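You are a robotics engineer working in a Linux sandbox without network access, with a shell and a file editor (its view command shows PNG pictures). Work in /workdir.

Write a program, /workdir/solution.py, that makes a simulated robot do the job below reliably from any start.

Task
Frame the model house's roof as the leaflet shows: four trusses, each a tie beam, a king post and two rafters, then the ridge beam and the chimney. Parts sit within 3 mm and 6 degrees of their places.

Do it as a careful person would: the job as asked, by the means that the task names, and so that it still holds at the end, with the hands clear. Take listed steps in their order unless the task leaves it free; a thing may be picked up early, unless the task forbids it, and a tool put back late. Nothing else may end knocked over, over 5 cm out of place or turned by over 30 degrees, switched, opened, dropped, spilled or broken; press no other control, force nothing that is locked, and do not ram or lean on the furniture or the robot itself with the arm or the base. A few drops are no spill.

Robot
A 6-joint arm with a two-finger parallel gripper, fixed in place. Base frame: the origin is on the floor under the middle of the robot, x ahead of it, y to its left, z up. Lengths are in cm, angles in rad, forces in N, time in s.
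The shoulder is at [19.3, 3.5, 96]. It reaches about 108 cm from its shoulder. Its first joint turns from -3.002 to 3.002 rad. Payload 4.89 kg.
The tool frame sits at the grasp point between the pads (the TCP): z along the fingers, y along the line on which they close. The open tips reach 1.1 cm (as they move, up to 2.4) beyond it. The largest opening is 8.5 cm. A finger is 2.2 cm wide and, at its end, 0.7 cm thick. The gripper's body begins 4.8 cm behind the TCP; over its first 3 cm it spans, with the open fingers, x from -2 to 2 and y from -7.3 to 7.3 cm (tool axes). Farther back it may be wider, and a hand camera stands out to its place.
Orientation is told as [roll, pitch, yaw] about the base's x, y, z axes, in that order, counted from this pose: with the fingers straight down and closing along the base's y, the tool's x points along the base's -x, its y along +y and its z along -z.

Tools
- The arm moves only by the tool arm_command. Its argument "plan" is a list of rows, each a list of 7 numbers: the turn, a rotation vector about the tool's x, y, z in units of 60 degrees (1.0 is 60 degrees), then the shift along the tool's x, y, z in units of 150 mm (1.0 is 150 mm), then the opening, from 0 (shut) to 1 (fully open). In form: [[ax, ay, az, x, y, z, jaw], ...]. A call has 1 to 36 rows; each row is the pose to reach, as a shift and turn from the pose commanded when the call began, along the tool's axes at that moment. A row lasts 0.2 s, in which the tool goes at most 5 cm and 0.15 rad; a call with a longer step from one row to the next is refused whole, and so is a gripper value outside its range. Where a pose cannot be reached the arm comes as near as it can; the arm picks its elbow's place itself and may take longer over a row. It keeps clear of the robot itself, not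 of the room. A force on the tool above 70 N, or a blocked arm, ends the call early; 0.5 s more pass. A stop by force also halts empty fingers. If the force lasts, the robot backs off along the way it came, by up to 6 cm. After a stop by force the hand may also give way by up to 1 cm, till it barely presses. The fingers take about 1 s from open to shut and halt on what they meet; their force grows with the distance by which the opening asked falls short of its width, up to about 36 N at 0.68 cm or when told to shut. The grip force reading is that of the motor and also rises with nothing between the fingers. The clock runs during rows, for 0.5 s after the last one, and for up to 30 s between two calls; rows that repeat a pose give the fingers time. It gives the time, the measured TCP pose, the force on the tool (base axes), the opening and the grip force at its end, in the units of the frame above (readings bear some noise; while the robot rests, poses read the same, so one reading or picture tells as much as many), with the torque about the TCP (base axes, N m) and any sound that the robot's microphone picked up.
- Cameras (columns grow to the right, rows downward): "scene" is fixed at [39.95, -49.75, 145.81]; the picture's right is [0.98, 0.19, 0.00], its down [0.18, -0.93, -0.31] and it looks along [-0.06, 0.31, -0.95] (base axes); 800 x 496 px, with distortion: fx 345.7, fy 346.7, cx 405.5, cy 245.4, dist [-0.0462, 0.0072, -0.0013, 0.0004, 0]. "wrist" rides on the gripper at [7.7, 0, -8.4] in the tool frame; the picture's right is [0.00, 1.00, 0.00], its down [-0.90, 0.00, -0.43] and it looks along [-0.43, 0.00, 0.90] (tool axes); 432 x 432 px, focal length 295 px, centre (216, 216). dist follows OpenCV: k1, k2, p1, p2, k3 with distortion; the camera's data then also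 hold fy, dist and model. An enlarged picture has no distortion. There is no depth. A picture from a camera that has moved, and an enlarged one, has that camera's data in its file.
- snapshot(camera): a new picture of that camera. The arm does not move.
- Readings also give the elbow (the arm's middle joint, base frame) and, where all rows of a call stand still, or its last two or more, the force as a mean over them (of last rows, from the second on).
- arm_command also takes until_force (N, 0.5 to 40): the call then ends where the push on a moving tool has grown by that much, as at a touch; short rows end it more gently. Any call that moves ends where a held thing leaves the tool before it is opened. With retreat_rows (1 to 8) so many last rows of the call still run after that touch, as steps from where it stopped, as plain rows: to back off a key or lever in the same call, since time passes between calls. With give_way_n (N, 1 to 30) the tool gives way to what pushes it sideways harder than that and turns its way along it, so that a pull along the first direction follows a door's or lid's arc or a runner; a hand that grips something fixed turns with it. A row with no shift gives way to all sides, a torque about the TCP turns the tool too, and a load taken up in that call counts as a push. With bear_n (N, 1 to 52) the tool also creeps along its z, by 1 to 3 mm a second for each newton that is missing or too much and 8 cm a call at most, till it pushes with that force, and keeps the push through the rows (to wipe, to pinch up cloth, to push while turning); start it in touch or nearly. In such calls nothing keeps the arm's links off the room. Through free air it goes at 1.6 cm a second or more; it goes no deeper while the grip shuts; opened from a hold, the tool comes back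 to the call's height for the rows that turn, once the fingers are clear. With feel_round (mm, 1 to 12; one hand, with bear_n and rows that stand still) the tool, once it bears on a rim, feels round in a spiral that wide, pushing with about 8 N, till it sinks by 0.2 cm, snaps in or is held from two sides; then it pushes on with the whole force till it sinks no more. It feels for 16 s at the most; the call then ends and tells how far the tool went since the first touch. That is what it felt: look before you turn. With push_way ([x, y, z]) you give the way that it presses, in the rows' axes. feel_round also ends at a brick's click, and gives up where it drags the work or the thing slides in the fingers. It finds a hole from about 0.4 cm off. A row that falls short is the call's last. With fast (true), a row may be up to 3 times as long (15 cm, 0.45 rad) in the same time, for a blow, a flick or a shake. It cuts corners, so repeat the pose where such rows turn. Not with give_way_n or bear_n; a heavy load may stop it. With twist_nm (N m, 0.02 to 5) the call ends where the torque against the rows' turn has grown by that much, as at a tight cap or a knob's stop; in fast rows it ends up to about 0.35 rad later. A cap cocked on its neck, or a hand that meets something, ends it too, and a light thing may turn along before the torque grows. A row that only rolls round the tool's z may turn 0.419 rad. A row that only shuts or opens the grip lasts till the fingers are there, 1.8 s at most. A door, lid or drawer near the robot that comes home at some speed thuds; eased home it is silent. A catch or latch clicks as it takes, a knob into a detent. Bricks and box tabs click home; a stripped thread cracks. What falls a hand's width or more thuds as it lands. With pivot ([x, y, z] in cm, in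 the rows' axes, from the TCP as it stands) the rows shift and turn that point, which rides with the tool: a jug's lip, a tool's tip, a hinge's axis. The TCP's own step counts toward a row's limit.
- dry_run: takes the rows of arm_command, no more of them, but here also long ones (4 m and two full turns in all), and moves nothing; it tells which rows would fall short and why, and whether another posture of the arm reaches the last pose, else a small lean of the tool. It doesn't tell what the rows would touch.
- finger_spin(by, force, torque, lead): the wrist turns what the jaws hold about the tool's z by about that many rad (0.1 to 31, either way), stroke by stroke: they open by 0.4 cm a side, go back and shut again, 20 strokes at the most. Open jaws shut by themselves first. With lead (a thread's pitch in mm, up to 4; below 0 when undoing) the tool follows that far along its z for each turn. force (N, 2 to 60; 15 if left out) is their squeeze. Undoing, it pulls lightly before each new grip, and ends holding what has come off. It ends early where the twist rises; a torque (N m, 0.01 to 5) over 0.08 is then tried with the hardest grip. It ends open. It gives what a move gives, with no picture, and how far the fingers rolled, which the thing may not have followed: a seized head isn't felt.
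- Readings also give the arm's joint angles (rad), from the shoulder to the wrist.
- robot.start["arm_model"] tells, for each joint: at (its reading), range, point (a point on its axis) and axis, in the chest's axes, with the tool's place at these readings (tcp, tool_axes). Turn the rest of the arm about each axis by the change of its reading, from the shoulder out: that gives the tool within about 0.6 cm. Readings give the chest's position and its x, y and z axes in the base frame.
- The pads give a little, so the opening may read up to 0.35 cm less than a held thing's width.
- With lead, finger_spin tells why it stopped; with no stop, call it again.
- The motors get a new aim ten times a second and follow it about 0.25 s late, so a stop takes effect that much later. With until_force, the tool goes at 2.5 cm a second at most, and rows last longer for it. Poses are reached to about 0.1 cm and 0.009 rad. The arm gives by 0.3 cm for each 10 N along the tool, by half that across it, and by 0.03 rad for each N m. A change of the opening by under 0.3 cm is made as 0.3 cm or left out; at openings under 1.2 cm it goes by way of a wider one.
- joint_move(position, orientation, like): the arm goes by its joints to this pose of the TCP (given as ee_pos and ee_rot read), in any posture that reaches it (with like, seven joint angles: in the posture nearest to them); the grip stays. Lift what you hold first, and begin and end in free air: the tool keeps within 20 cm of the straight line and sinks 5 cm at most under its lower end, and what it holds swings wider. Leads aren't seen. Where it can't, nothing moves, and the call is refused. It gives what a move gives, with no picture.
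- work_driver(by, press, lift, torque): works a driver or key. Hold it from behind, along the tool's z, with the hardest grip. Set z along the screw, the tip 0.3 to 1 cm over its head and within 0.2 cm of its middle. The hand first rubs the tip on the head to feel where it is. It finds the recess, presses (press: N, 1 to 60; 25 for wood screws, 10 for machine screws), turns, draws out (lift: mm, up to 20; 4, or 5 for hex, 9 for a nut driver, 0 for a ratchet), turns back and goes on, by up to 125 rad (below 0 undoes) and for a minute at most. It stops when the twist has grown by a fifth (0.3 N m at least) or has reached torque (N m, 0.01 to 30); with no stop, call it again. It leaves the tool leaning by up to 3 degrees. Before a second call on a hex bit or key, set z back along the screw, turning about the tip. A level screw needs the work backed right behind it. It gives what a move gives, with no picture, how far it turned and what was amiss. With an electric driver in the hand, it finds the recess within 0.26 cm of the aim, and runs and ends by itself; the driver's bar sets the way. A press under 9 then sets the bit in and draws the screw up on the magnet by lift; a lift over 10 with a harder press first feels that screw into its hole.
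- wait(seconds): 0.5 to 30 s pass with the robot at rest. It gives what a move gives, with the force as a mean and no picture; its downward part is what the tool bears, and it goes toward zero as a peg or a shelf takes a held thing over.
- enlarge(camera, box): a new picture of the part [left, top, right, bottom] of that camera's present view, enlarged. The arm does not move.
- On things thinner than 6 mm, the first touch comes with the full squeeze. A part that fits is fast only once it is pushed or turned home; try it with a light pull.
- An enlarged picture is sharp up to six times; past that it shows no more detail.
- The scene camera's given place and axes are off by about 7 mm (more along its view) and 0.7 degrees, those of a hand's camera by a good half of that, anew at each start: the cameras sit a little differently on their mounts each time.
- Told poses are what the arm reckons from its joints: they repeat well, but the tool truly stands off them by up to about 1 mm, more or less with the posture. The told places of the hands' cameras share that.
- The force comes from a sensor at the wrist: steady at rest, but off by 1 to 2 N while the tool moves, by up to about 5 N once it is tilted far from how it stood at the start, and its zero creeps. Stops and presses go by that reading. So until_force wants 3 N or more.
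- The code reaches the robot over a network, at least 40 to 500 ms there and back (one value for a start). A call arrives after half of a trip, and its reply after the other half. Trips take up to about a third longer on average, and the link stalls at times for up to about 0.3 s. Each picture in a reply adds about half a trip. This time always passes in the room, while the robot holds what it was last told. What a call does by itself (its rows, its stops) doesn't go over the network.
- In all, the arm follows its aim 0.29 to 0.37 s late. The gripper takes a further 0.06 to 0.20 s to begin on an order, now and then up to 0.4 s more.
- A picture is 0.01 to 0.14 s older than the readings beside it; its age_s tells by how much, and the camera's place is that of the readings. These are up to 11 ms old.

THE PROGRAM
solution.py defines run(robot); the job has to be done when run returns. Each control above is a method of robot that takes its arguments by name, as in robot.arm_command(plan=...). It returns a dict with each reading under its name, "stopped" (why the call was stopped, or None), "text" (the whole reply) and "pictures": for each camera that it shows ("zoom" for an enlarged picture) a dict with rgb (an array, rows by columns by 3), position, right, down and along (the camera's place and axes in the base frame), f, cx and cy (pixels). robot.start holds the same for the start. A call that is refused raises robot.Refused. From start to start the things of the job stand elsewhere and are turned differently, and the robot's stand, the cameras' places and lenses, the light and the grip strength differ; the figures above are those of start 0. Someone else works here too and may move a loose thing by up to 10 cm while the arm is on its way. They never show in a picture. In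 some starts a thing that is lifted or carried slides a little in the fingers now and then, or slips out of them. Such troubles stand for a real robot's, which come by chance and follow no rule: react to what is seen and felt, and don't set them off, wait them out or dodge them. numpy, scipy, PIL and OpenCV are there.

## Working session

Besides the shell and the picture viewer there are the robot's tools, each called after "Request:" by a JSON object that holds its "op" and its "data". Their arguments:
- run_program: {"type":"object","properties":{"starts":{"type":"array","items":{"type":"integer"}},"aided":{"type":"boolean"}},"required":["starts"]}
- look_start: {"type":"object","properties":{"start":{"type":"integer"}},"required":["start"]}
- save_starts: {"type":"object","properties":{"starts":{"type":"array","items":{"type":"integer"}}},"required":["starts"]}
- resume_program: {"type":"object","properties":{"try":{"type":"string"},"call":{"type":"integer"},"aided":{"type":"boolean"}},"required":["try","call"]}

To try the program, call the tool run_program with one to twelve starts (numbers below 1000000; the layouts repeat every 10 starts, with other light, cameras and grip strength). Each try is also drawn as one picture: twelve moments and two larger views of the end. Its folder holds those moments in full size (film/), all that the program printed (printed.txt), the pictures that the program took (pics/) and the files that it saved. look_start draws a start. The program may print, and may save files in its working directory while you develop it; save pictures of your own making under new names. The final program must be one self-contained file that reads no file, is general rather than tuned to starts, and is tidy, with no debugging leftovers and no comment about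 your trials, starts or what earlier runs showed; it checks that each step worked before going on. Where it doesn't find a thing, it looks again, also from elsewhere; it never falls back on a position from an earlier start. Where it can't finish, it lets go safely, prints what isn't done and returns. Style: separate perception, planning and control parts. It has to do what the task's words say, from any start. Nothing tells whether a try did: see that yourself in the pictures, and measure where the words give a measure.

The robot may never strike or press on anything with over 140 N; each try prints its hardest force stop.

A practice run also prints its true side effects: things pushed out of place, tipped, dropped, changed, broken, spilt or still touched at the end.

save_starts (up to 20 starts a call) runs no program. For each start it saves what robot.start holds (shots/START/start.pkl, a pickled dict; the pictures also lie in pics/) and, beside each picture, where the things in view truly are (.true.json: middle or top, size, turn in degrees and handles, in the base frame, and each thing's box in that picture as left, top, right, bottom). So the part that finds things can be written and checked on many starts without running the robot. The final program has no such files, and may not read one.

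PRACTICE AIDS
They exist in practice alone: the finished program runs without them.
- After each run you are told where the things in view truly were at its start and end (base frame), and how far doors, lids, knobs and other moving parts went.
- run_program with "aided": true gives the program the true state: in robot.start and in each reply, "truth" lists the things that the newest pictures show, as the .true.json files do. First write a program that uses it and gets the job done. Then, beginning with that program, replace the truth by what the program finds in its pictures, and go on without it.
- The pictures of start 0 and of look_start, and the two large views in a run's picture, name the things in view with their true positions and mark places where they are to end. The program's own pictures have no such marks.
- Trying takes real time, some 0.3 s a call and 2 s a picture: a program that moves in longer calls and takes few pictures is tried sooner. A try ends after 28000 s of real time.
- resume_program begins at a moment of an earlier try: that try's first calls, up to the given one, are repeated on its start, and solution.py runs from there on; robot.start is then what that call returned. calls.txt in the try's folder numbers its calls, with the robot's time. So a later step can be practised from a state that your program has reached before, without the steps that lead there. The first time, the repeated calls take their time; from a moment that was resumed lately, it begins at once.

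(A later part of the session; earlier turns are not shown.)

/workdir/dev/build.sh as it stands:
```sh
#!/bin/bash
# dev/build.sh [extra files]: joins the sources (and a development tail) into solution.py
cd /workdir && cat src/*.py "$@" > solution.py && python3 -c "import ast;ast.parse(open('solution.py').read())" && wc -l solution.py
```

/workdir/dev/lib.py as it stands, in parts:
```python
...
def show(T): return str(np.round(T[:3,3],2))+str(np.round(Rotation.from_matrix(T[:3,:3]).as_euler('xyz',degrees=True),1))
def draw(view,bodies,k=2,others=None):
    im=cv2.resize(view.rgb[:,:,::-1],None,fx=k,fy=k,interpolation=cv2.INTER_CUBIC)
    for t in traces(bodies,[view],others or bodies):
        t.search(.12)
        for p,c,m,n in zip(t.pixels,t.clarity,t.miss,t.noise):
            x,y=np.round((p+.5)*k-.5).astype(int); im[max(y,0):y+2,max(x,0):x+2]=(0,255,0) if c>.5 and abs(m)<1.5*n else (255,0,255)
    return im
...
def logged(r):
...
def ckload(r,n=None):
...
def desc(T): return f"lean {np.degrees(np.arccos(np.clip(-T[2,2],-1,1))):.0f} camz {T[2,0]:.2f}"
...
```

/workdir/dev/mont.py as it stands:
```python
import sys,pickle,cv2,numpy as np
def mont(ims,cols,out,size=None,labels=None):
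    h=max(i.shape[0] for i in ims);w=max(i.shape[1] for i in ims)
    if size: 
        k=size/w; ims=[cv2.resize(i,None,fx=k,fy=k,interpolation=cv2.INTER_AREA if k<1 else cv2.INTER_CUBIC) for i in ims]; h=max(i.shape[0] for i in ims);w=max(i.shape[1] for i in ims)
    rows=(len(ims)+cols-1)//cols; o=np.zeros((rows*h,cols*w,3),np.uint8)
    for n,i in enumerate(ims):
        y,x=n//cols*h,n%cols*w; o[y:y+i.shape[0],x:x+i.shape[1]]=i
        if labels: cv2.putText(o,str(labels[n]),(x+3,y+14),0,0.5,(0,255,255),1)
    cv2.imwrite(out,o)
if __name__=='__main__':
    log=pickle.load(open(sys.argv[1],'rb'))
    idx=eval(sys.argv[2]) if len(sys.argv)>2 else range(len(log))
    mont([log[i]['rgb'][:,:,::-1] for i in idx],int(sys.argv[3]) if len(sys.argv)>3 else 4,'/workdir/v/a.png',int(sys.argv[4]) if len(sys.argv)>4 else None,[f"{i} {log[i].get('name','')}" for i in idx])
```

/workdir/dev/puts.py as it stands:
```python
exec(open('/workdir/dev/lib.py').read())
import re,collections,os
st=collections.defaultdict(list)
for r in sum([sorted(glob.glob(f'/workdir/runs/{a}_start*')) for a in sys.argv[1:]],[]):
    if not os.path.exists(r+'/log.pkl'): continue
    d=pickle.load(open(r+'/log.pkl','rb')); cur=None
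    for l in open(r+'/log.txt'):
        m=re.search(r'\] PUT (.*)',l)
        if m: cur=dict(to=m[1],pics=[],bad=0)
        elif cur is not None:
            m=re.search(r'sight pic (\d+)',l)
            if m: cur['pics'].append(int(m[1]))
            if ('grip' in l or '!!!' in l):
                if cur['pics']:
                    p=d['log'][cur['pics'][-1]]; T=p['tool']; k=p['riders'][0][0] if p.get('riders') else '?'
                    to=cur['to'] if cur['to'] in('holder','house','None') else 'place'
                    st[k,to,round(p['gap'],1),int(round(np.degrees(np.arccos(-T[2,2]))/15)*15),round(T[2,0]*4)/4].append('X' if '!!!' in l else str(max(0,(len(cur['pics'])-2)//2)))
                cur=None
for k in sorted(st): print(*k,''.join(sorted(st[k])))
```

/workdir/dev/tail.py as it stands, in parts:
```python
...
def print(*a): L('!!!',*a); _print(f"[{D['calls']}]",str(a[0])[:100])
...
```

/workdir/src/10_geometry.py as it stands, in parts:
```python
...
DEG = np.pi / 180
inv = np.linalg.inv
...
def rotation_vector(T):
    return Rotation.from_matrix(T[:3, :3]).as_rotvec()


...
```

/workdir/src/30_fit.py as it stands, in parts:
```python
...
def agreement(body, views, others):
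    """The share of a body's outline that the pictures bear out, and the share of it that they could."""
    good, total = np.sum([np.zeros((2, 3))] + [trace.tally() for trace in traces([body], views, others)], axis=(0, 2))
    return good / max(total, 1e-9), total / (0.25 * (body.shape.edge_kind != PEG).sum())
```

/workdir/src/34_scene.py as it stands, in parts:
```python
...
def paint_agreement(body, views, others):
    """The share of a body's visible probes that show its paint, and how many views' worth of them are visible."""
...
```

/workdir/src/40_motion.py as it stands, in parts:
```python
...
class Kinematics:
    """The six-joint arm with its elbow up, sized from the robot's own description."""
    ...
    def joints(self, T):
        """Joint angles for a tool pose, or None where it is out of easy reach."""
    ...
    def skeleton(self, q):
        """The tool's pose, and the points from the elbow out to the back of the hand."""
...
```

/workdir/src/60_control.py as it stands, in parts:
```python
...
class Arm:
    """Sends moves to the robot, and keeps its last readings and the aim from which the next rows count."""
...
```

View /workdir/v/a.png

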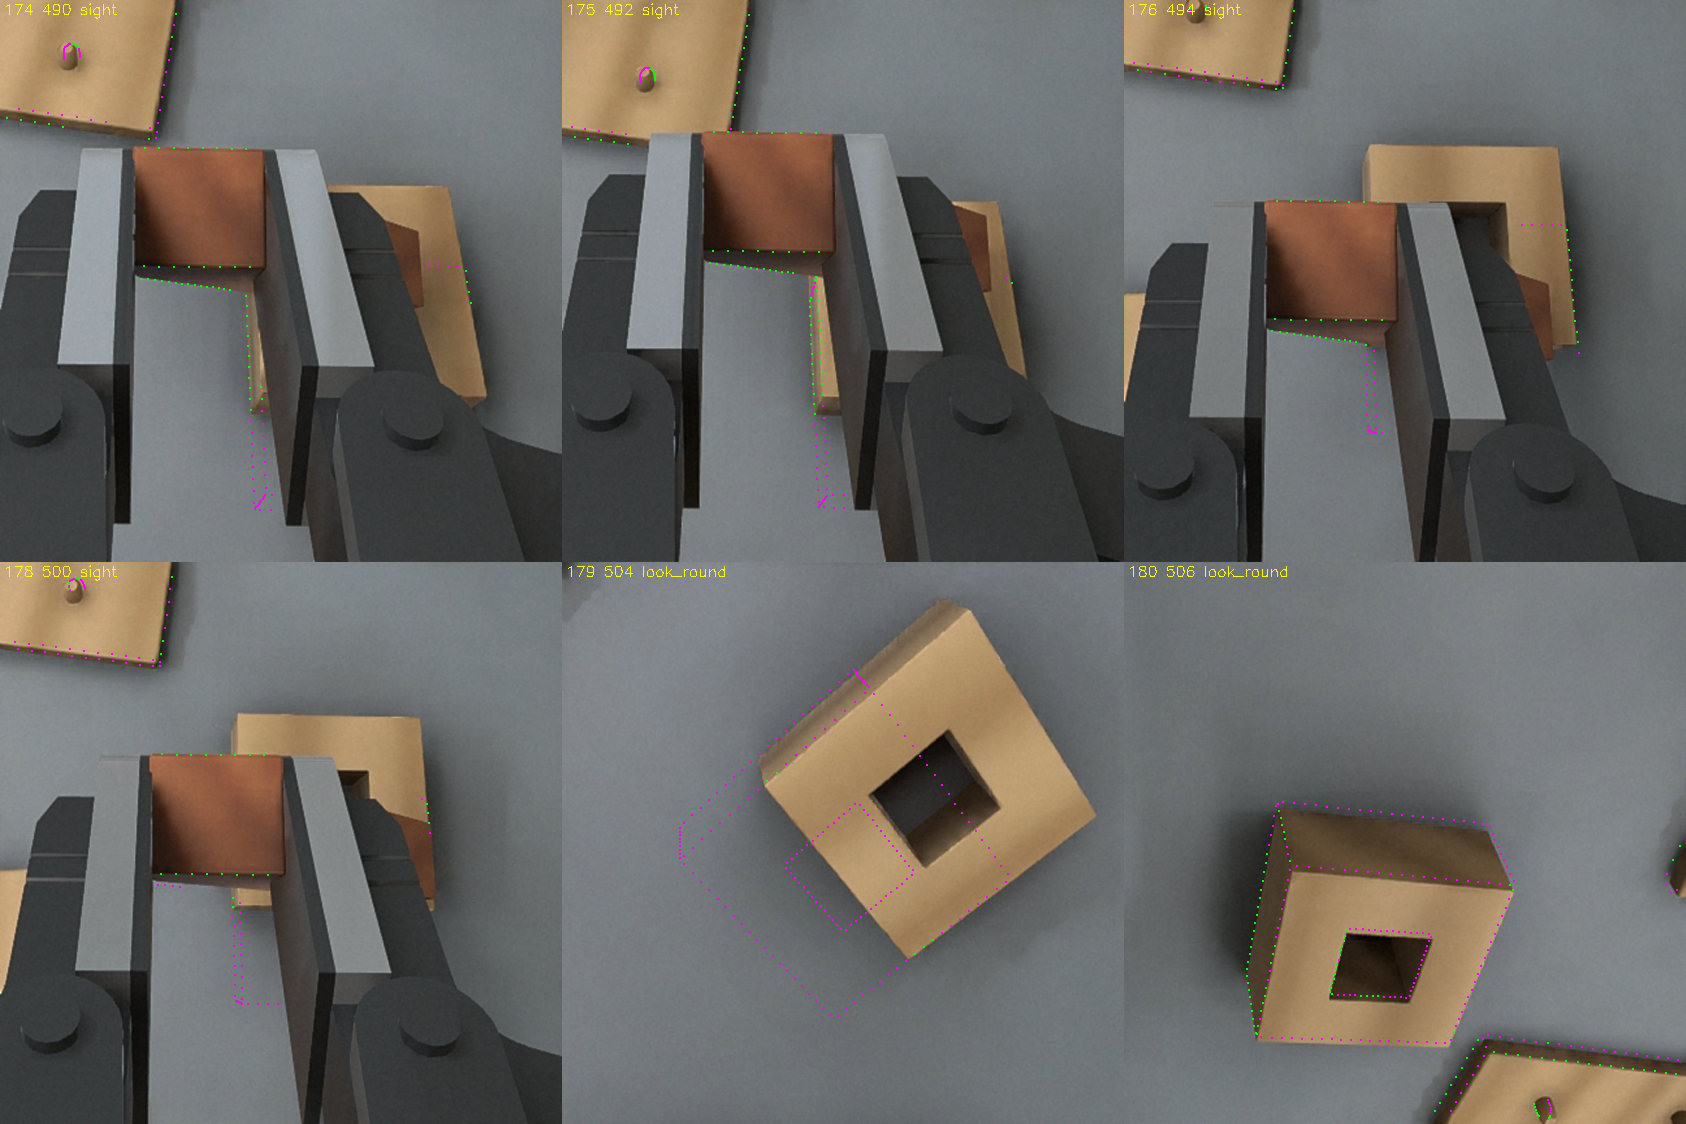

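```bash
cd /workdir && export OMP_NUM_THREADS=1 OPENBLAS_NUM_THREADS=1 && sed -i 's/np.arccos(-T\[2,2\])/np.arccos(min(1,-T[2,2]))/' dev/puts.py && python dev/puts.py 019 020 021; dev/lg 021_start57 470 492 170 | grep -v 'detect\|route.*inf'; grep -n 'joint angles\|^4[01][0-9]' runs/021_start57/calls.txt | sed -n 3,7p | cut -c1-300; ls runs/021_start57 | grep -v ck
```

```text
chimney place 3.2 0 0.0 0
chimney place 3.6 45 0.75 00001
chimney place 4.0 0 0.0 1
post None 1.5 15 0.25 0
post holder 1.4 0 0.0 0
post house 1.5 75 1.0 0
post place 1.4 0 0.0 000000000000000000000000000000000000000000000000000000000000000000011126XX
post place 1.4 15 0.25 00
post place 1.5 0 0.0 00
rafter None 1.3 0 0.0 00
rafter None 1.3 15 0.25 0
rafter None 1.4 0 0.0 00000000000
rafter None 1.4 15 0.25 00
rafter None 1.4 30 0.5 0
rafter None 1.4 45 0.75 0
rafter None 1.4 60 0.75 0
rafter None 1.6 15 0.25 0
rafter holder 1.3 60 -0.5 000001
rafter holder 1.3 60 0.5 00
rafter holder 1.4 0 0.0 00000
rafter holder 1.4 15 -0.25 0
rafter holder 1.4 15 0.25 002
rafter holder 1.4 30 -0.5 00
rafter holder 1.4 30 0.5 002X
rafter holder 1.4 45 0.5 XX
rafter holder 1.4 45 0.75 00X
rafter holder 1.4 60 -0.75 001
rafter holder 1.4 60 -0.5 000000000000
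rafter holder 1.4 60 0.5 0002
rafter holder 1.4 60 0.75 0001
rafter holder 1.4 60 1.0 X
rafter holder 1.4 75 0.75 00000
rafter holder 1.6 0 0.0 00
rafter holder 1.6 45 0.75 XX
rafter holder 1.6 60 -0.75 0000001
rafter holder 1.6 60 0.75 0000000000000000000000001122
rafter holder 1.6 75 -1.0 X
rafter holder 1.6 75 1.0 00
rafter holder 1.7 45 0.75 00
rafter house 1.3 60 0.75 0
rafter house 1.4 0 0.0 002
rafter house 1.4 15 0.25 00000000000000001112222
rafter house 1.4 30 0.5 1
rafter house 1.4 45 0.75 XXXX
rafter house 1.4 60 0.75 00001222
rafter house 1.4 75 0.75 1
rafter house 1.4 75 1.0 0
rafter house 1.6 45 -0.75 001
rafter house 1.6 45 0.75 02
rafter house 1.6 60 -1.0 X
rafter house 1.6 60 -0.75 00
rafter house 1.6 60 0.75 02
rafter house 1.6 75 -1.0 0244X
rafter house 1.6 75 1.0 022
rafter place 1.4 0 0.0 0000000000000000
rafter place 1.4 15 -0.25 XXXX
rafter place 1.4 15 0.25 00
rafter place 1.4 30 -0.5 X
rafter place 1.4 30 0.5 000000000000000000X
rafter place 1.4 45 0.75 001
rafter place 1.4 60 0.5 003X
rafter place 1.4 60 0.75 000000000000000000000000000000000000000000000244XXXXXX
rafter place 1.4 60 1.0 0000
rafter place 1.4 75 -0.5 0
rafter place 1.4 75 0.5 0000X
rafter place 1.4 75 1.0 00000000000
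rafter place 1.4 90 1.0 0
rafter place 1.5 75 0.5 XX
ridge place 1.5 0 0.0 0000000
tie holder 1.4 45 -0.75 0
tie holder 1.4 60 0.75 0
tie holder 1.4 75 1.0 0
tie place 1.4 0 0.0 0000000000000000000000000000000000000000000000000000000000000000000000000001
tie place 1.4 15 0.25 00
tie place 1.4 30 0.5 X
tie place 1.4 45 0.75 0XXXXX
[471] sight pic 168 load 1.02 slid [-0.13 0.] -0.2 holder 0.87 [-0. 0.08] off [0.07 0.11 4.87] [0. -0.2 0.2]
[474] sight pic 169 load 1.04 slid [-0.01 0.01] -0.1 holder 0.96 [-0.09 -0.01] off [-0.08 -0.02 2.49] [-0. -0.3 0.3]
[476] press False twist 0.16 dF [0.4 0.6 0.7] short [0.01 0.04 0.47]
[478] sight pic 170 load 1.04 slid [-0.01 0.01] -0.1 holder 0.97 [-0.03 0.01] off [-0.03 0.06 3.23] [0.1 -0.1 -0.2]
[480] sight pic 171 load 1.05 slid [-0.01 0.01] -0.1 holder 0.97 [-0. -0.] off [-0.08 -0.03 2.55] [0.1 -0.2 -0.1]
[482] press False twist 0.12 dF [0.5 0.6 0.8] short [0.03 -0.04 0.46]
[484] sight pic 172 load 1.05 slid [-0.01 0.01] -0.0 holder 0.96 [0.01 0.] off [-0.03 0.02 3.25] [-0.2 -0. 0.2]
[486] sight pic 173 load 1.05 slid [-0. 0.01] -0.1 holder 0.96 [0.01 0.] off [-0.01 -0.06 2.52] [-0.2 -0.1 0.1]
[487] press False twist 0.08 dF [-0.2 0.8 1.9] short [-0.06 -0.07 0.41]
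[488] send 2 [8.0] False off [0.12 -0.06 -0.63] 0.040 F [3.0, 1.6, 2.5] M [0.51, 0.31, 0.13] gap 1.64 [] 
[489] press False twist 0.15 dF [-0.7 -0.5 -4.5] short [0.05 -0.16 1.53]
[490] sight pic 174 load 0.99 slid [-0.21 -0.01] 14.7 holder 0.63 [0. -0.08] off [-0.84 -0.15 1.47] [0.9 14.7 1.]
[492] sight pic 175 load 1.04 slid [-0. 0.] 0.1 holder 0.63 [-0.03 0.1] off [-0.9 -0.16 3.39] [0.2 14.6 0.3]
402:402 848.8 s arm_command
403:403 848.9 s enlarge
404:404 851.8 s arm_command
405:405 852.9 s arm_command
406:406 855.2 s arm_command
calls.txt
film
film.png
log.pkl
log.txt
pics
printed.txt
solution.py
```

```bash
cd /workdir && export OMP_NUM_THREADS=1 OPENBLAS_NUM_THREADS=1 && cat > dev/t1.py <<'E'
exec(open('/workdir/dev/lib.py').read())
for n in (405,417):
    s=ckload('021_start57',n); k=s.kinematics
    print(n,show(s.arm.tool),desc(s.arm.tool),k.joints(s.arm.tool),s.arm.reading['joint angles'],s.arm.reading['elbow'])
    print(s.arm.reading['text'][:700])
    print(k.skeleton(k.joints(s.arm.tool))[1])
E
python dev/t1.py; dev/lg 021_start59 200 212; grep -h "send.*False.*\[\] *$" runs/0{19,20,21}*/log.txt | grep -v '\[8.0\]' | cut -c1-150 | head -20
```

```text
405 [ 26.14  40.91 104.07][-148.     5.5  -57.8] lean 32 camz -0.10 [ 0.856 -0.294  2.327  2.596  1.647 -1.271] [0.857, -0.293, 0.0, 2.327, 2.595, 1.648, -1.271] [-2.5, -8.8, 136.7]
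t: 852.9
ee_pos: [26.14, 40.91, 104.07]
ee_rot: [-0.559, -0.096, 2.133]
wrist_force: [1.8, 1.2, -0.1]
wrist_torque: [-0.12, 0.21, 0.07]
finger_gap: 3.0
grasp_force: 0.1
joint angles: [0.857, -0.293, 0.0, 2.327, 2.595, 1.648, -1.271]
elbow: [-2.5, -8.8, 136.7]
out of reach, approached as far as the arm can: row 1 (row 1: the arm would meet the robot's body; short by 0.5 cm and 0.0 rad)
joints allow a turn about the tool's z of: [4.189, -1.745]
chest position: [-0.02, 0.02, 96.0]
chest axes: [[1.0, 0.0, 0.0], [0.0, 1.0, 0.0], [0.0, 0.0, 1.0]]
[[ -2.081  -9.27  136.684]
 [ 20.906  17.221 119.173]
 [ 10.779  26.009 119.173]
 [ 16.325  32.401 124.5  ]
 [ 18.843  34.584 119.26 ]]
417 [ 20.84  35.83 106.33][-179.9   -0.1 -112.1] lean 0 camz 0.00 [ 0.826 -0.293  2.021  1.727  1.573 -0.359] [0.829, -0.293, 0.0, 2.021, 1.728, 1.574, -0.356] [-2.79, -8.59, 136.69]
t: 872.0
ee_pos: [20.84, 35.83, 106.33]
ee_rot: [-0.002, 0.002, 1.185]
wrist_force: [0.8, 0.6, -0.1]
wrist_torque: [-0.07, 0.1, 0.0]
finger_gap: 3.0
grasp_force: 0.1
joint angles: [0.829, -0.293, 0.0, 2.021, 1.728, 1.574, -0.356]
elbow: [-2.79, -8.59, 136.69]
out of reach, approached as far as the arm can: row 1 (row 1: the arm would meet the robot's body; short by 0.3 cm and 0.0 rad)
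joints allow a turn about the tool's z of: [0.0, -2.618]
chest position: [-0.02, 0.02, 96.0]
chest axes: [[1.0, 0.0, 0.0], [0.0, 1.0, 0.0], [0.0, 0.0, 1.0]]
[[ -2.35   -9.016 136.687]
 [ 23.894  19.452 130.552]
 [ 14.035  28.54  130.552]
 [ 20.813  35.893 130.54 ]
 [ 20.82   35.877 124.33 ]]
[200] sight pic 70 load 0.96 slid [-0. 0.] -0.1 house 0.87 [0.01 0.01] off [-0.02 -0. 2.44] [-0. -0.1 -0.]
[200] !!! Trying again: the post does not go into its place.
[200] route post [51.6 53. 86.6] 2.5 [(1.4, 0.0, 'house', 'lean 1 camz -0.02')] 0.0s
[200] PUT king post 3
[202] sight pic 71 load 0.99 slid [0.01 -0.01] 0.1 house 0.86 [0.03 -0.02] off [0.01 0.05 10.77] [-0. -0.1 -0.1]
[205] sight pic 72 load 0.96 slid [-0. 0.01] -0.0 house 0.87 [0.01 0.02] off [-0.02 0.02 1.74] [0.1 -0.1 -0.2]
[206] press True twist 0.11 dF [1.2 -1.1 0.2] short [0.08 -0.05 -0.01]
[207] press True twist 0.07 dF [0.1 -1.5 2.6] short [0. -0.03 0.16]
[208] sight pic 73 load 0.94 slid [-0. 0.] 0.1 house 0.80 [-0.01 0.04] off [0.04 -0.07 -0.04] [-0. -0.4 0.2]
[209] grip 3.0 gap 2.96 0.1 F [0.1, -0.2, 1.1]
[211] follow pic 74 post True 0.87 False [55.52 57.48 79.26][0. -0.8 -40.1] moved [-0.02 0.02 -0.][0.1 -0.3 0.]
[211] ENTER king post 3 True [0.04 -0.07 -0.03][0.1 -0.7 0.2]
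[211] route post [86.2 27.2 79.4] 3.7 [(1.48, 3.08, 'house', 'lean 0 camz 0.00')] 0.1s
[211] TAKE post [86.22 27.23 74.5][0. 0. 109.5] tip [0. -0. 6.4] lean 0 camz 0.00
[259 t=576]    send 2 [20] False off [0.06 0.06 0.81] 0.004 F [0.6, -0.9, 12.2] M [0.01, 0.12, -0.01] gap 1.41  [] 
[361 t=766]    send 24 [] False off [ 0.21 -0.39  1.45] 0.013 F [-1.5, -8.0, 34.7] M [-0.99, -0.34, -0.16] gap 1.34  [] 
[363 t=773]    send 3 [] False off [ 0.19 -0.29  1.48] 0.018 F [-1.5, -10.0, 42.8] M [-1.16, -0.34, -0.21] gap 1.34  [] 
[365 t=780]    send 3 [] False off [ 0.17 -0.3   1.46] 0.019 F [-1.5, -9.9, 43.3] M [-1.17, -0.34, -0.2] gap 1.34  [] 
[510 t=995]    send 2 [8.0, 3.0, [-0.7545709161345862, 0.0013124361445197574, 0.6562171973022177]] False off [-0.15 -0.01 -0.08] 0.053 F [1.0, -2.3, 8
[573 t=1135]    send 9 [] False off [1.97 4.27 1.71] 0.154 F [-0.3, 0.6, 0.3] M [-0.14, -0.01, 0.04] gap 1.39  [] 
[545 t=1246]    send 2 [8.0, 3.0, [-0.7591459212770681, -0.007159980875930283, 0.6508810988823135]] False off [-0.1   0.14 -0.33] 0.098 F [1.3, 0.0, 7
[554 t=1273]    send 2 [8.0, 3.0, [-0.7617435230913461, -0.007774357767036166, 0.6478320495234041]] False off [-0.1   0.13 -0.36] 0.057 F [0.5, 1.1, 7
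[309 t=598]    send 3 [20] False off [-0.07 -0.02  0.6 ] 0.014 F [-0.4, -0.7, 20.5] M [-0.53, -0.75, 0.15] gap 1.47  [] 
[311 t=601]    send 5 [20] False off [ 0.19  0.02 -0.71] 0.034 F [1.9, -1.1, -2.3] M [0.18, -0.07, 0.23] gap 1.36  [] 
[359 t=709]    send 5 [] False off [ 0.36 -0.07 -0.57] 0.035 F [1.8, -0.5, -1.9] M [0.12, -0.06, 0.17] gap 1.36  [] 
[396 t=801]    send 28 [] False off [ 0.28  0.01 -0.7 ] 0.035 F [1.3, -0.9, -1.2] M [0.08, -0.02, 0.17] gap 1.36  [] 
[196 t=383]    send 4 [20] False off [ 0.02 -0.02 -0.93] 0.004 F [0.1, -0.8, 0.2] M [0.16, 0.0, 0.0] gap 1.41  [] 
[342 t=663]    send 5 [20] False off [-0.02 -0.1  -0.82] 0.009 F [-1.0, 0.7, 0.6] M [-0.02, -0.05, 0.05] gap 1.37  [] 
[415 t=821]    send 4 [20] False off [ 0.05 -0.19 -0.79] 0.010 F [-0.8, 0.6, 1.1] M [0.02, 0.01, 0.01] gap 1.37  [] 
[404 t=852]    send 10 [] False off [0.86 0.57 0.13] 0.040 F [1.7, 1.6, 0.2] M [-0.18, 0.21, 0.04] gap 3.0  [] 
[405 t=853]    send 8 [20] False off [ 0.01  0.01 -4.02] 0.001 F [1.8, 1.2, -0.1] M [-0.12, 0.21, 0.07] gap 3.0  [] 
[416 t=871]    send 8 [] False off [-2.31  2.54  0.2 ] 0.087 F [0.1, 0.8, -0.2] M [-0.12, 0.0, 0.0] gap 3.0  [] 
[417 t=872]    send 8 [20] False off [ 0.04 -0.02 -3.82] 0.002 F [0.8, 0.6, -0.1] M [-0.07, 0.1, 0.0] gap 3.0  [] 
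[247 t=586]    send 4 [20] False off [-0.05  0.11 -0.89] 0.004 F [-0.5, 0.1, -0.4] M [-0.02, -0.1, -0.01] gap 1.4  [] 
```

```bash
cd /workdir && export OMP_NUM_THREADS=1 OPENBLAS_NUM_THREADS=1 && cat > dev/t1.py <<'E'
exec(open('/workdir/dev/lib.py').read())
Q=[]
for s in range(50,60):
    d=pickle.load(open(f'/workdir/runs/021_start{s}/log.pkl','rb')); k=Kinematics(d['start']); k.low[:]=-9; k.high[:]=9
    for p in d['log']:
        q=k.joints(p['tool'])
        if q is not None: Q.append((s,p['name'].split()[1],q))
    print(s,k.base,d['start']['joint angles'])
for j,lo in ((1,1),(2,1),(2,0),(4,1),(4,0),(5,1),(5,0),(3,1),(3,0)):
    o=sorted(Q,key=lambda e:e[2][j]*(1 if lo else -1))[:9]
    print('joint',j,'low' if lo else 'high',[f"{s} {n[:5]} {q[j]:.2f}"+(f" pan {q[0]:.2f}" if j==1 else '') for s,n,q in o])
E
python dev/t1.py; grep -B3 -A3 "573 t=1135" runs/0{19,20}*/log.txt | cut -c1-200
```

```text
50 [ 5.99  0.   96.01] [-0.997, 0.141, 0.0, 1.735, 1.876, 1.571, -0.997]
51 [ 6.02  0.   96.  ] [0.012, 0.012, 0.0, 1.815, 1.827, 1.571, 0.012]
52 [ 6.   -0.02 95.99] [0.527, -0.052, 0.0, 1.838, 1.784, 1.571, 0.527]
53 [ 6.03  0.01 95.99] [1.449, 0.38, 0.0, 1.515, 1.895, 1.571, 1.449]
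54 [ 6.   -0.01 96.01] [-0.445, 0.073, 0.0, 1.632, 1.707, 1.571, -0.445]
55 [ 5.99 -0.01 96.  ] [-0.005, 0.18, 0.0, 1.553, 1.735, 1.571, -0.007]
56 [ 6.    0.01 95.99] [-0.319, -0.199, 0.0, 2.136, 1.939, 1.571, -0.319]
57 [ 5.98  0.02 96.  ] [0.473, -0.283, 0.0, 2.018, 1.735, 1.571, 0.473]
58 [ 6.    0.   95.99] [-0.679, -0.024, 0.0, 1.918, 1.894, 1.573, -0.679]
59 [ 6.    0.   95.99] [0.532, 0.208, 0.0, 1.473, 1.679, 1.571, 0.532]
joint 1 low ['58 look_ -0.54 pan -1.15', '58 look_ -0.47 pan -0.74', '58 view_ -0.44 pan -0.70', '58 look_ -0.42 pan -0.74', '50 look_ -0.41 pan -0.92', '50 look_ -0.41 pan -0.92', '50 look_ -0.40 pan -0.91', '57 look_ -0.37 pan 0.28', '57 look_ -0.36 pan 0.28']
joint 2 low ['58 let_g 0.25', '55 take 0.30', '53 view_ 0.31', '59 take 0.31', '57 take 0.31', '57 view_ 0.32', '53 take 0.33', '59 sight 0.33', '58 let_g 0.33']
joint 2 high ['58 take 2.65', '52 take 2.55', '58 sight 2.54', '58 sight 2.53', '58 look_ 2.51', '50 take 2.50', '57 let_g 2.50', '58 let_g 2.48', '57 sight 2.47']
joint 4 low ['55 sight 0.30', '55 let_g 0.41', '55 sight 0.43', '55 sight 0.43', '55 sight 0.44', '55 sight 0.44', '57 sight 0.50', '57 sight 0.51', '57 sight 0.51']
joint 4 high ['54 sight 2.74', '54 sight 2.73', '54 sight 2.73', '54 sight 2.73', '54 sight 2.73', '54 sight 2.72', '54 sight 2.72', '57 sight 2.72', '57 sight 2.72']
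joint 5 low ['54 sight -3.00', '54 sight -2.99', '54 sight -2.99', '54 sight -2.99', '54 sight -2.99', '54 sight -2.99', '54 sight -2.98', '54 sight -2.98', '54 sight -2.98']
joint 5 high ['52 sight 2.93', '52 sight 2.92', '52 let_g 2.92', '52 sight 2.92', '52 sight 2.92', '52 sight 2.91', '53 take 2.85', '56 sight 2.83', '56 sight 2.83']
joint 3 low ['51 sight 0.47', '56 sight 0.50', '51 let_g 0.53', '56 let_g 0.54', '58 let_g 0.54', '59 sight 0.54', '58 let_g 0.56', '59 let_g 0.59', '56 let_g 0.64']
joint 3 high ['56 let_g 4.57', '56 let_g 4.45', '56 sight 4.43', '56 sight 4.41', '56 sight 4.40', '56 sight 4.40', '56 sight 4.39', '56 sight 4.38', '56 sight 4.37']
runs/019_start17/log.txt-[565 t=1120]   sight pic 203 load 0.75 slid [ 1.29 -1.37] -2.6 house 0.91 [-0.06  0.01] off  [-0.14 -0.02  4.38] [-0.2  2.6 -0.2]
runs/019_start17/log.txt-[567 t=1126]   press True twist 0.06 dF [ 0.   0.2 -0.2] short [-0.    0.01  0.03]
runs/019_start17/log.txt-[568 t=1127]   press False twist 0.11 dF [-0.4  0.3  0.5] short [-0.    0.01  1.63]
runs/019_start17/log.txt:[573 t=1135]    send 9 [] False off [1.97 4.27 1.71] 0.154 F [-0.3, 0.6, 0.3] M [-0.14, -0.01, 0.04] gap 1.39  [] 
runs/019_start17/log.txt:[573 t=1135] !!! Trying again: the arm stopped on its way.
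runs/019_start17/log.txt:[573 t=1135]  route rafter [ 26.4  43.7 107.6] 10.4 [(1.4, 0.0, 'house', 'lean 47 camz 0.73'), (1.4, 3.0, 'house', 'lean 15 camz -0.26')] 3.0s
runs/019_start17/log.txt:[573 t=1135] PUT house
runs/019_start17/log.txt-[575 t=1142]   sight pic 206 load 0.84 slid [ 0.64 -0.5 ] 1.8 house 0.89 [0.02 0.02] off  [ 0.15 -0.05  5.76] [-0.1 -2.  -0.2]
runs/019_start17/log.txt-[577 t=1144]   sight pic 207 load 0.77 slid [ 0.11 -0.03] 1.1 house 0.90 [-0.03 -0.02] off  [0.13 0.06 2.72] [-0.4 -1.3 -0.3]
runs/019_start17/log.txt-[578 t=1146]    send 3 [5] False off [ 0.13 -0.06  0.53] 0.015 F [0.5, 1.9, 1.3] M [-0.25, 0.01, -0.1] gap 1.39 stopped in row 3: the force on the tool changed by as much a  
```

```bash
cd /workdir && cat > dev/probe_body.py <<'E'
def run(robot):
    arm=Arm(robot); k=Kinematics(robot.start); back=inv(arm.tool); f=open('probe.txt','w')
    for pan in np.arange(-2.0,2.3,0.3):
        line=''
        for sh in (-0.1,-0.2,-0.3,-0.4,-0.55):
            T=k.skeleton(np.array([pan,sh,2.1,2.1+sh,np.pi/2,0]))[0]
            M=k.skeleton(np.array([pan,0.2,1.7,1.9,np.pi/2,0]))[0]
            q0=k.joints(arm.tool); q0=np.array(robot.start['joint angles'])[[0,1,3,4,5,6]]
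            mids=[k.skeleton(np.array([p,0.2,1.7,1.9,np.pi/2,0]))[0] for p in np.linspace(q0[0],pan,5)]
            plan=[[*(rotation_vector(back@P)/(60*DEG)).tolist(),*((back@P)[:3,3]/15).tolist(),1.0] for P in mids+[T]]
            t=robot.dry_run(plan=plan)['text']; f.write(f'{pan:.1f} {sh} {t}\n')
            line+='B' if 'body' in t or 'itself' in t else 'x' if 'short' in t and 'row ' in t else '.'
        print(f'{pan:.1f}',line,end=' ')
E
dev/build.sh dev/probe_body.py
```

```text
2174 solution.py
```

Request:
{"op": "run_program", "data": {"starts": [57,58]}}

```text
start 57: the program ran to its end; ended at 11 s after 75 calls; force stops 0; side effects: none; picture: runs/022_start57/film.png
truly, at the start (base frame, cm): model house middle [38.8, 49.6, 77.8], turned -43.0 degrees; rafter middle [38.9, 76.5, 74.7], turned -123.0 degrees; rafter middle [19.8, 64.6, 75.3], turned -73.0 degrees; rafter middle [23.0, 64.3, 77.2], turned 138.0 degrees; rafter middle [51.3, 64.1, 74.7], turned 35.0 degrees; rafter middle [21.6, 92.8, 74.7], turned -119.0 degrees; rafter middle [-3.0, 80.2, 74.7], turned 25.0 degrees; rafter middle [-0.9, 61.3, 74.7], turned -23.0 degrees; rafter middle [13.0, 79.4, 75.8], turned 37.0 degrees; tie beam middle [55.5, 30.6, 74.7], turned 74.0 degrees; king post middle [61.1, 13.3, 79.5], turned -53.0 degrees; tie beam middle [48.5, 14.6, 74.7], turned -35.0 degrees; king post middle [64.9, 16.1, 79.5], turned -53.0 degrees; tie beam middle [63.8, 49.3, 74.7], turned -46.0 degrees; king post middle [68.6, 19.0, 79.5], turned -53.0 degrees; tie beam middle [64.2, 25.2, 74.7], turned 43.0 degrees
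truly, at the end (base frame, cm): model house middle [38.8, 49.6, 77.8], turned -43.0 degrees; rafter middle [38.9, 76.5, 74.7], turned -123.0 degrees; rafter middle [19.8, 64.6, 75.3], turned -73.0 degrees; rafter middle [23.0, 64.3, 77.2], turned 138.0 degrees; rafter middle [51.3, 64.1, 74.7], turned 35.0 degrees; rafter middle [21.6, 92.8, 74.7], turned -119.0 degrees; rafter middle [-3.0, 80.2, 74.7], turned 25.0 degrees; rafter middle [-0.9, 61.3, 74.7], turned -23.0 degrees; rafter middle [13.0, 79.4, 75.8], turned 37.0 degrees; tie beam middle [55.5, 30.6, 74.7], turned 74.0 degrees; king post middle [61.1, 13.3, 79.5], turned -53.0 degrees; tie beam middle [48.5, 14.6, 74.7], turned -35.0 degrees; king post middle [64.9, 16.1, 79.5], turned -53.0 degrees; tie beam middle [63.8, 49.3, 74.7], turned -46.0 degrees; king post middle [68.6, 19.0, 79.5], turned -53.0 degrees; tie beam middle [64.2, 25.2, 74.7], turned 43.0 degrees
-2.0 BBBBB -1.7 ..... -1.4 ..... -1.1 ..... -0.8 ..... -0.5 ..... -0.2 ..... 0.1 ..... 0.4 ..... 0.7 ...BB 1.0 ..BBB 1.3 ..BBB 1.6 .BBBB 1.9 BBBBB 2.2 BBBBB

start 58: the program ran to its end; ended at 29 s after 75 calls; force stops 0; side effects: none; picture: runs/022_start58/film.png
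truly, at the start (base frame, cm): model house middle [57.3, -15.3, 77.8], turned -90.0 degrees; rafter middle [57.4, 7.1, 75.3], turned 164.0 degrees; rafter middle [44.3, 11.9, 74.7], turned -101.0 degrees; rafter middle [77.5, -11.2, 74.7], turned 17.0 degrees; rafter middle [90.6, 18.3, 74.7], turned -91.0 degrees; rafter middle [43.9, 25.0, 75.1], turned -121.0 degrees; rafter middle [59.7, 21.6, 75.3], turned -86.0 degrees; rafter middle [39.4, 11.8, 74.7], turned -89.0 degrees; rafter middle [75.6, 24.2, 74.7], turned -142.0 degrees; tie beam middle [56.6, -32.0, 74.7], turned 6.0 degrees; king post middle [50.9, -61.6, 79.5], turned -83.0 degrees; tie beam middle [77.9, -46.5, 74.7], turned -100.0 degrees; king post middle [55.6, -61.0, 79.5], turned -83.0 degrees; tie beam middle [41.1, -53.8, 74.7], turned 101.0 degrees; king post middle [60.2, -60.5, 79.5], turned -83.0 degrees; tie beam middle [62.1, -46.5, 74.7], turned 3.0 degrees
truly, at the end (base frame, cm): model house middle [57.3, -15.3, 77.8], turned -90.0 degrees; rafter middle [57.4, 7.1, 75.3], turned 164.0 degrees; rafter middle [44.3, 11.9, 74.7], turned -101.0 degrees; rafter middle [77.5, -11.2, 74.7], turned 17.0 degrees; rafter middle [90.6, 18.3, 74.7], turned -91.0 degrees; rafter middle [43.9, 25.0, 75.1], turned -121.0 degrees; rafter middle [59.7, 21.6, 75.3], turned -86.0 degrees; rafter middle [39.4, 11.8, 74.7], turned -89.0 degrees; rafter middle [75.6, 24.2, 74.7], turned -142.0 degrees; tie beam middle [56.6, -32.0, 74.7], turned 6.0 degrees; king post middle [50.9, -61.6, 79.5], turned -83.0 degrees; tie beam middle [77.9, -46.5, 74.7], turned -100.0 degrees; king post middle [55.6, -61.0, 79.5], turned -83.0 degrees; tie beam middle [41.1, -53.8, 74.7], turned 101.0 degrees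; king post middle [60.2, -60.5, 79.5], turned -83.0 degrees; tie beam middle [62.1, -46.5, 74.7], turned 3.0 degrees
-2.0 BBBBB -1.7 ..... -1.4 ..... -1.1 ..... -0.8 ..... -0.5 ..... -0.2 ..... 0.1 ..... 0.4 ..... 0.7 ...BB 1.0 ..BBB 1.3 ..BBB 1.6 .BBBB 1.9 BBBBB 2.2 BBBBB
```

```bash
cd /workdir && grep -A2 -E '^(1.9|-2.0|1.6) -0.[12] ' runs/022_start57/probe.txt | cut -c1-330
```

```text
-2.0 -0.1 would fall short: row 5, 6 (row 5: the arm would meet the robot's body; short by 0.3 cm and 0.0 rad; no clear posture reaches the last pose from here; it does with the tool turned by [0.105, 0.244, 0.0] rad about the base axes)
-2.0 -0.2 would fall short: row 5, 6 (row 5: the arm would meet the robot's body; short by 0.3 cm and 0.0 rad; no clear posture reaches the last pose from here; it does with the tool turned by [0.105, 0.244, 0.0] rad about the base axes)
-2.0 -0.3 would fall short: row 5, 6 (row 5: the arm would meet the robot's body; short by 0.3 cm and 0.0 rad; no clear posture reaches the last pose from here; it does with the tool turned by [0.105, 0.244, 0.0] rad about the base axes)
-2.0 -0.4 would fall short: row 5, 6 (row 5: the arm would meet the robot's body; short by 0.3 cm and 0.0 rad; no clear posture reaches the last pose from here; it does with the tool turned by [0.105, 0.244, 0.0] rad about the base axes)
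--
1.6 -0.1 every row is in reach
1.6 -0.2 would fall short: row 6 (row 6: the arm would meet the robot's body; short by 1.6 cm and 0.0 rad; no clear posture reaches the last pose from here; it does with the tool turned by [-0.175, -0.192, 0.0] rad about the base axes)
1.6 -0.3 would fall short: row 6 (row 6: the arm would meet the robot's body; short by 5.4 cm and 0.0 rad; no clear posture reaches the last pose from here; it does with the tool turned by [-0.262, 0.0, 0.0] rad about the base axes)
1.6 -0.4 would fall short: row 6 (row 6: the arm would meet the robot's body; short by 9.2 cm and 0.0 rad; no clear posture reaches the last pose from here; it does with the tool turned by [0.175, 0.192, 0.0] rad about the base axes)
--
1.9 -0.1 would fall short: row 6 (row 6: the arm would meet the robot's body; short by 2.7 cm and 0.0 rad; no clear posture reaches the last pose from here; it does with the tool turned by [-0.122, -0.227, 0.0] rad about the base axes)
1.9 -0.2 would fall short: row 6 (row 6: the arm would meet the robot's body; short by 6.5 cm and 0.0 rad; no clear posture reaches the last pose from here; it does with the tool turned by [-0.227, -0.471, 0.0] rad about the base axes)
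1.9 -0.3 would fall short: row 6 (row 6: the arm would meet the robot's body; short by 10.1 cm and 0.0 rad; no clear posture reaches the last pose from here; it does with the tool turned by [-0.489, -0.175, 0.0] rad about the base axes)
1.9 -0.4 would fall short: row 6 (row 6: the arm would meet the robot's body; short by 13.8 cm and 0.0 rad; no clear posture reaches the last pose from here; it does with the tool turned by [0.122, 0.227, 0.0] rad about the base axes)
```

```bash
cd /workdir && export OMP_NUM_THREADS=1 OPENBLAS_NUM_THREADS=1 && cat > dev/t1.py <<'E'
exec(open('/workdir/dev/lib.py').read())
d,V=logged('021_start59'); ims=[]
for i in (132,133,134,147,148,149):
    v,B,R=V(i); 
    if i in (133,148): B=V(i+1)[1]
    h=[b for b in B if b.kind=='holder'][0]; ims.append(draw(v,[h]+R,1.3,B))
    print(i,d['log'][i]['name'],agreement(h,[v],B),paint_agreement(h,[v],B))
mont(ims,3,'/workdir/v/a.png',None,['132','133','134','147','148','149'])
E
python dev/t1.py; dev/lg 021_start59 376 390 200
```

```text
132 394 sight (np.float64(0.4322638790884993), np.float64(2.0887501481110857)) (np.float64(0.7451040855103843), np.float64(0.7561700344085693))
133 397 look_round (np.float64(0.29585093670120355), np.float64(2.202749212638947)) (np.float64(0.9270382703365134), np.float64(0.9890835223098596))
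134 399 look_round (np.float64(0.6789621199288186), np.float64(2.149181072437996)) (np.float64(0.9351646724233766), np.float64(0.9985263330551485))
147 441 sight (np.float64(0.43600423750132), np.float64(2.0888887276781865)) (np.float64(0.7418955419469665), np.float64(0.8236357867717743))
148 444 look_round (np.float64(0.11205668881575385), np.float64(2.203379298868311)) (np.float64(0.8934935580499932), np.float64(0.9945765218387047))
149 446 look_round (np.float64(0.6500722898230883), np.float64(2.148563973836236)) (np.float64(0.902077112701448), np.float64(0.998590673164775))
[377] sight pic 127 load 1.05 slid [-0.01 0.01] -0.1 holder 0.95 [-0.03 -0.04] off [-0.05 -0.08 3.25] [-0.1 0.1 -0.2]
[379] sight pic 128 load 1.05 slid [-0.01 0.01] -0.1 holder 0.94 [-0. 0.02] off [0.02 0.03 2.52] [-0.1 0. 0.]
[380] press True twist 0.11 dF [1. -0.3 -0.4] short [0.03 0.02 -0.]
[381] press True twist 0.01 dF [-1.7 -0.3 3.4] short [0.04 0.01 0.19]
[382] sight pic 129 load 1.05 slid [-0.01 0.01] -0.0 holder 0.96 [-0.03 0.1] off [-0.02 0.15 -0.] [0. 0.1 -0.1]
[383] grip 3.2 gap 3.25 0.1 F [-2.7, -1.6, 1.5]
[385] follow pic 130 rafter True 0.93 False [38.78 86.97 78.52][-11. -88.5 -123.8] moved [-0.15 -0.11 -0.2][0.1 1.3 0.]
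[385] route rafter [38.8 87. 78.5] 9.2 [(1.6, 3.2, 'holder', 'lean 15 camz 0.26'), (1.4, 3.0, 'house', 'lean 60 camz 0.87')] 0.2s
[385] TAKE rafter [38.78 86.97 78.52][-11. -88.5 -123.8] tip [2.6 -0.3 -1.8] lean 15 camz 0.26
[387] follow pic 131 rafter True 0.89 False [38.88 86.89 78.58][-6.7 -88.3 -128.3] moved [0.06 0.13 0.02][-0.2 0.2 -0.1]
[389] grip 0 gap 1.73 39.3 F [-0.7, -1.5, 4.3]
[390] PUT holder
```

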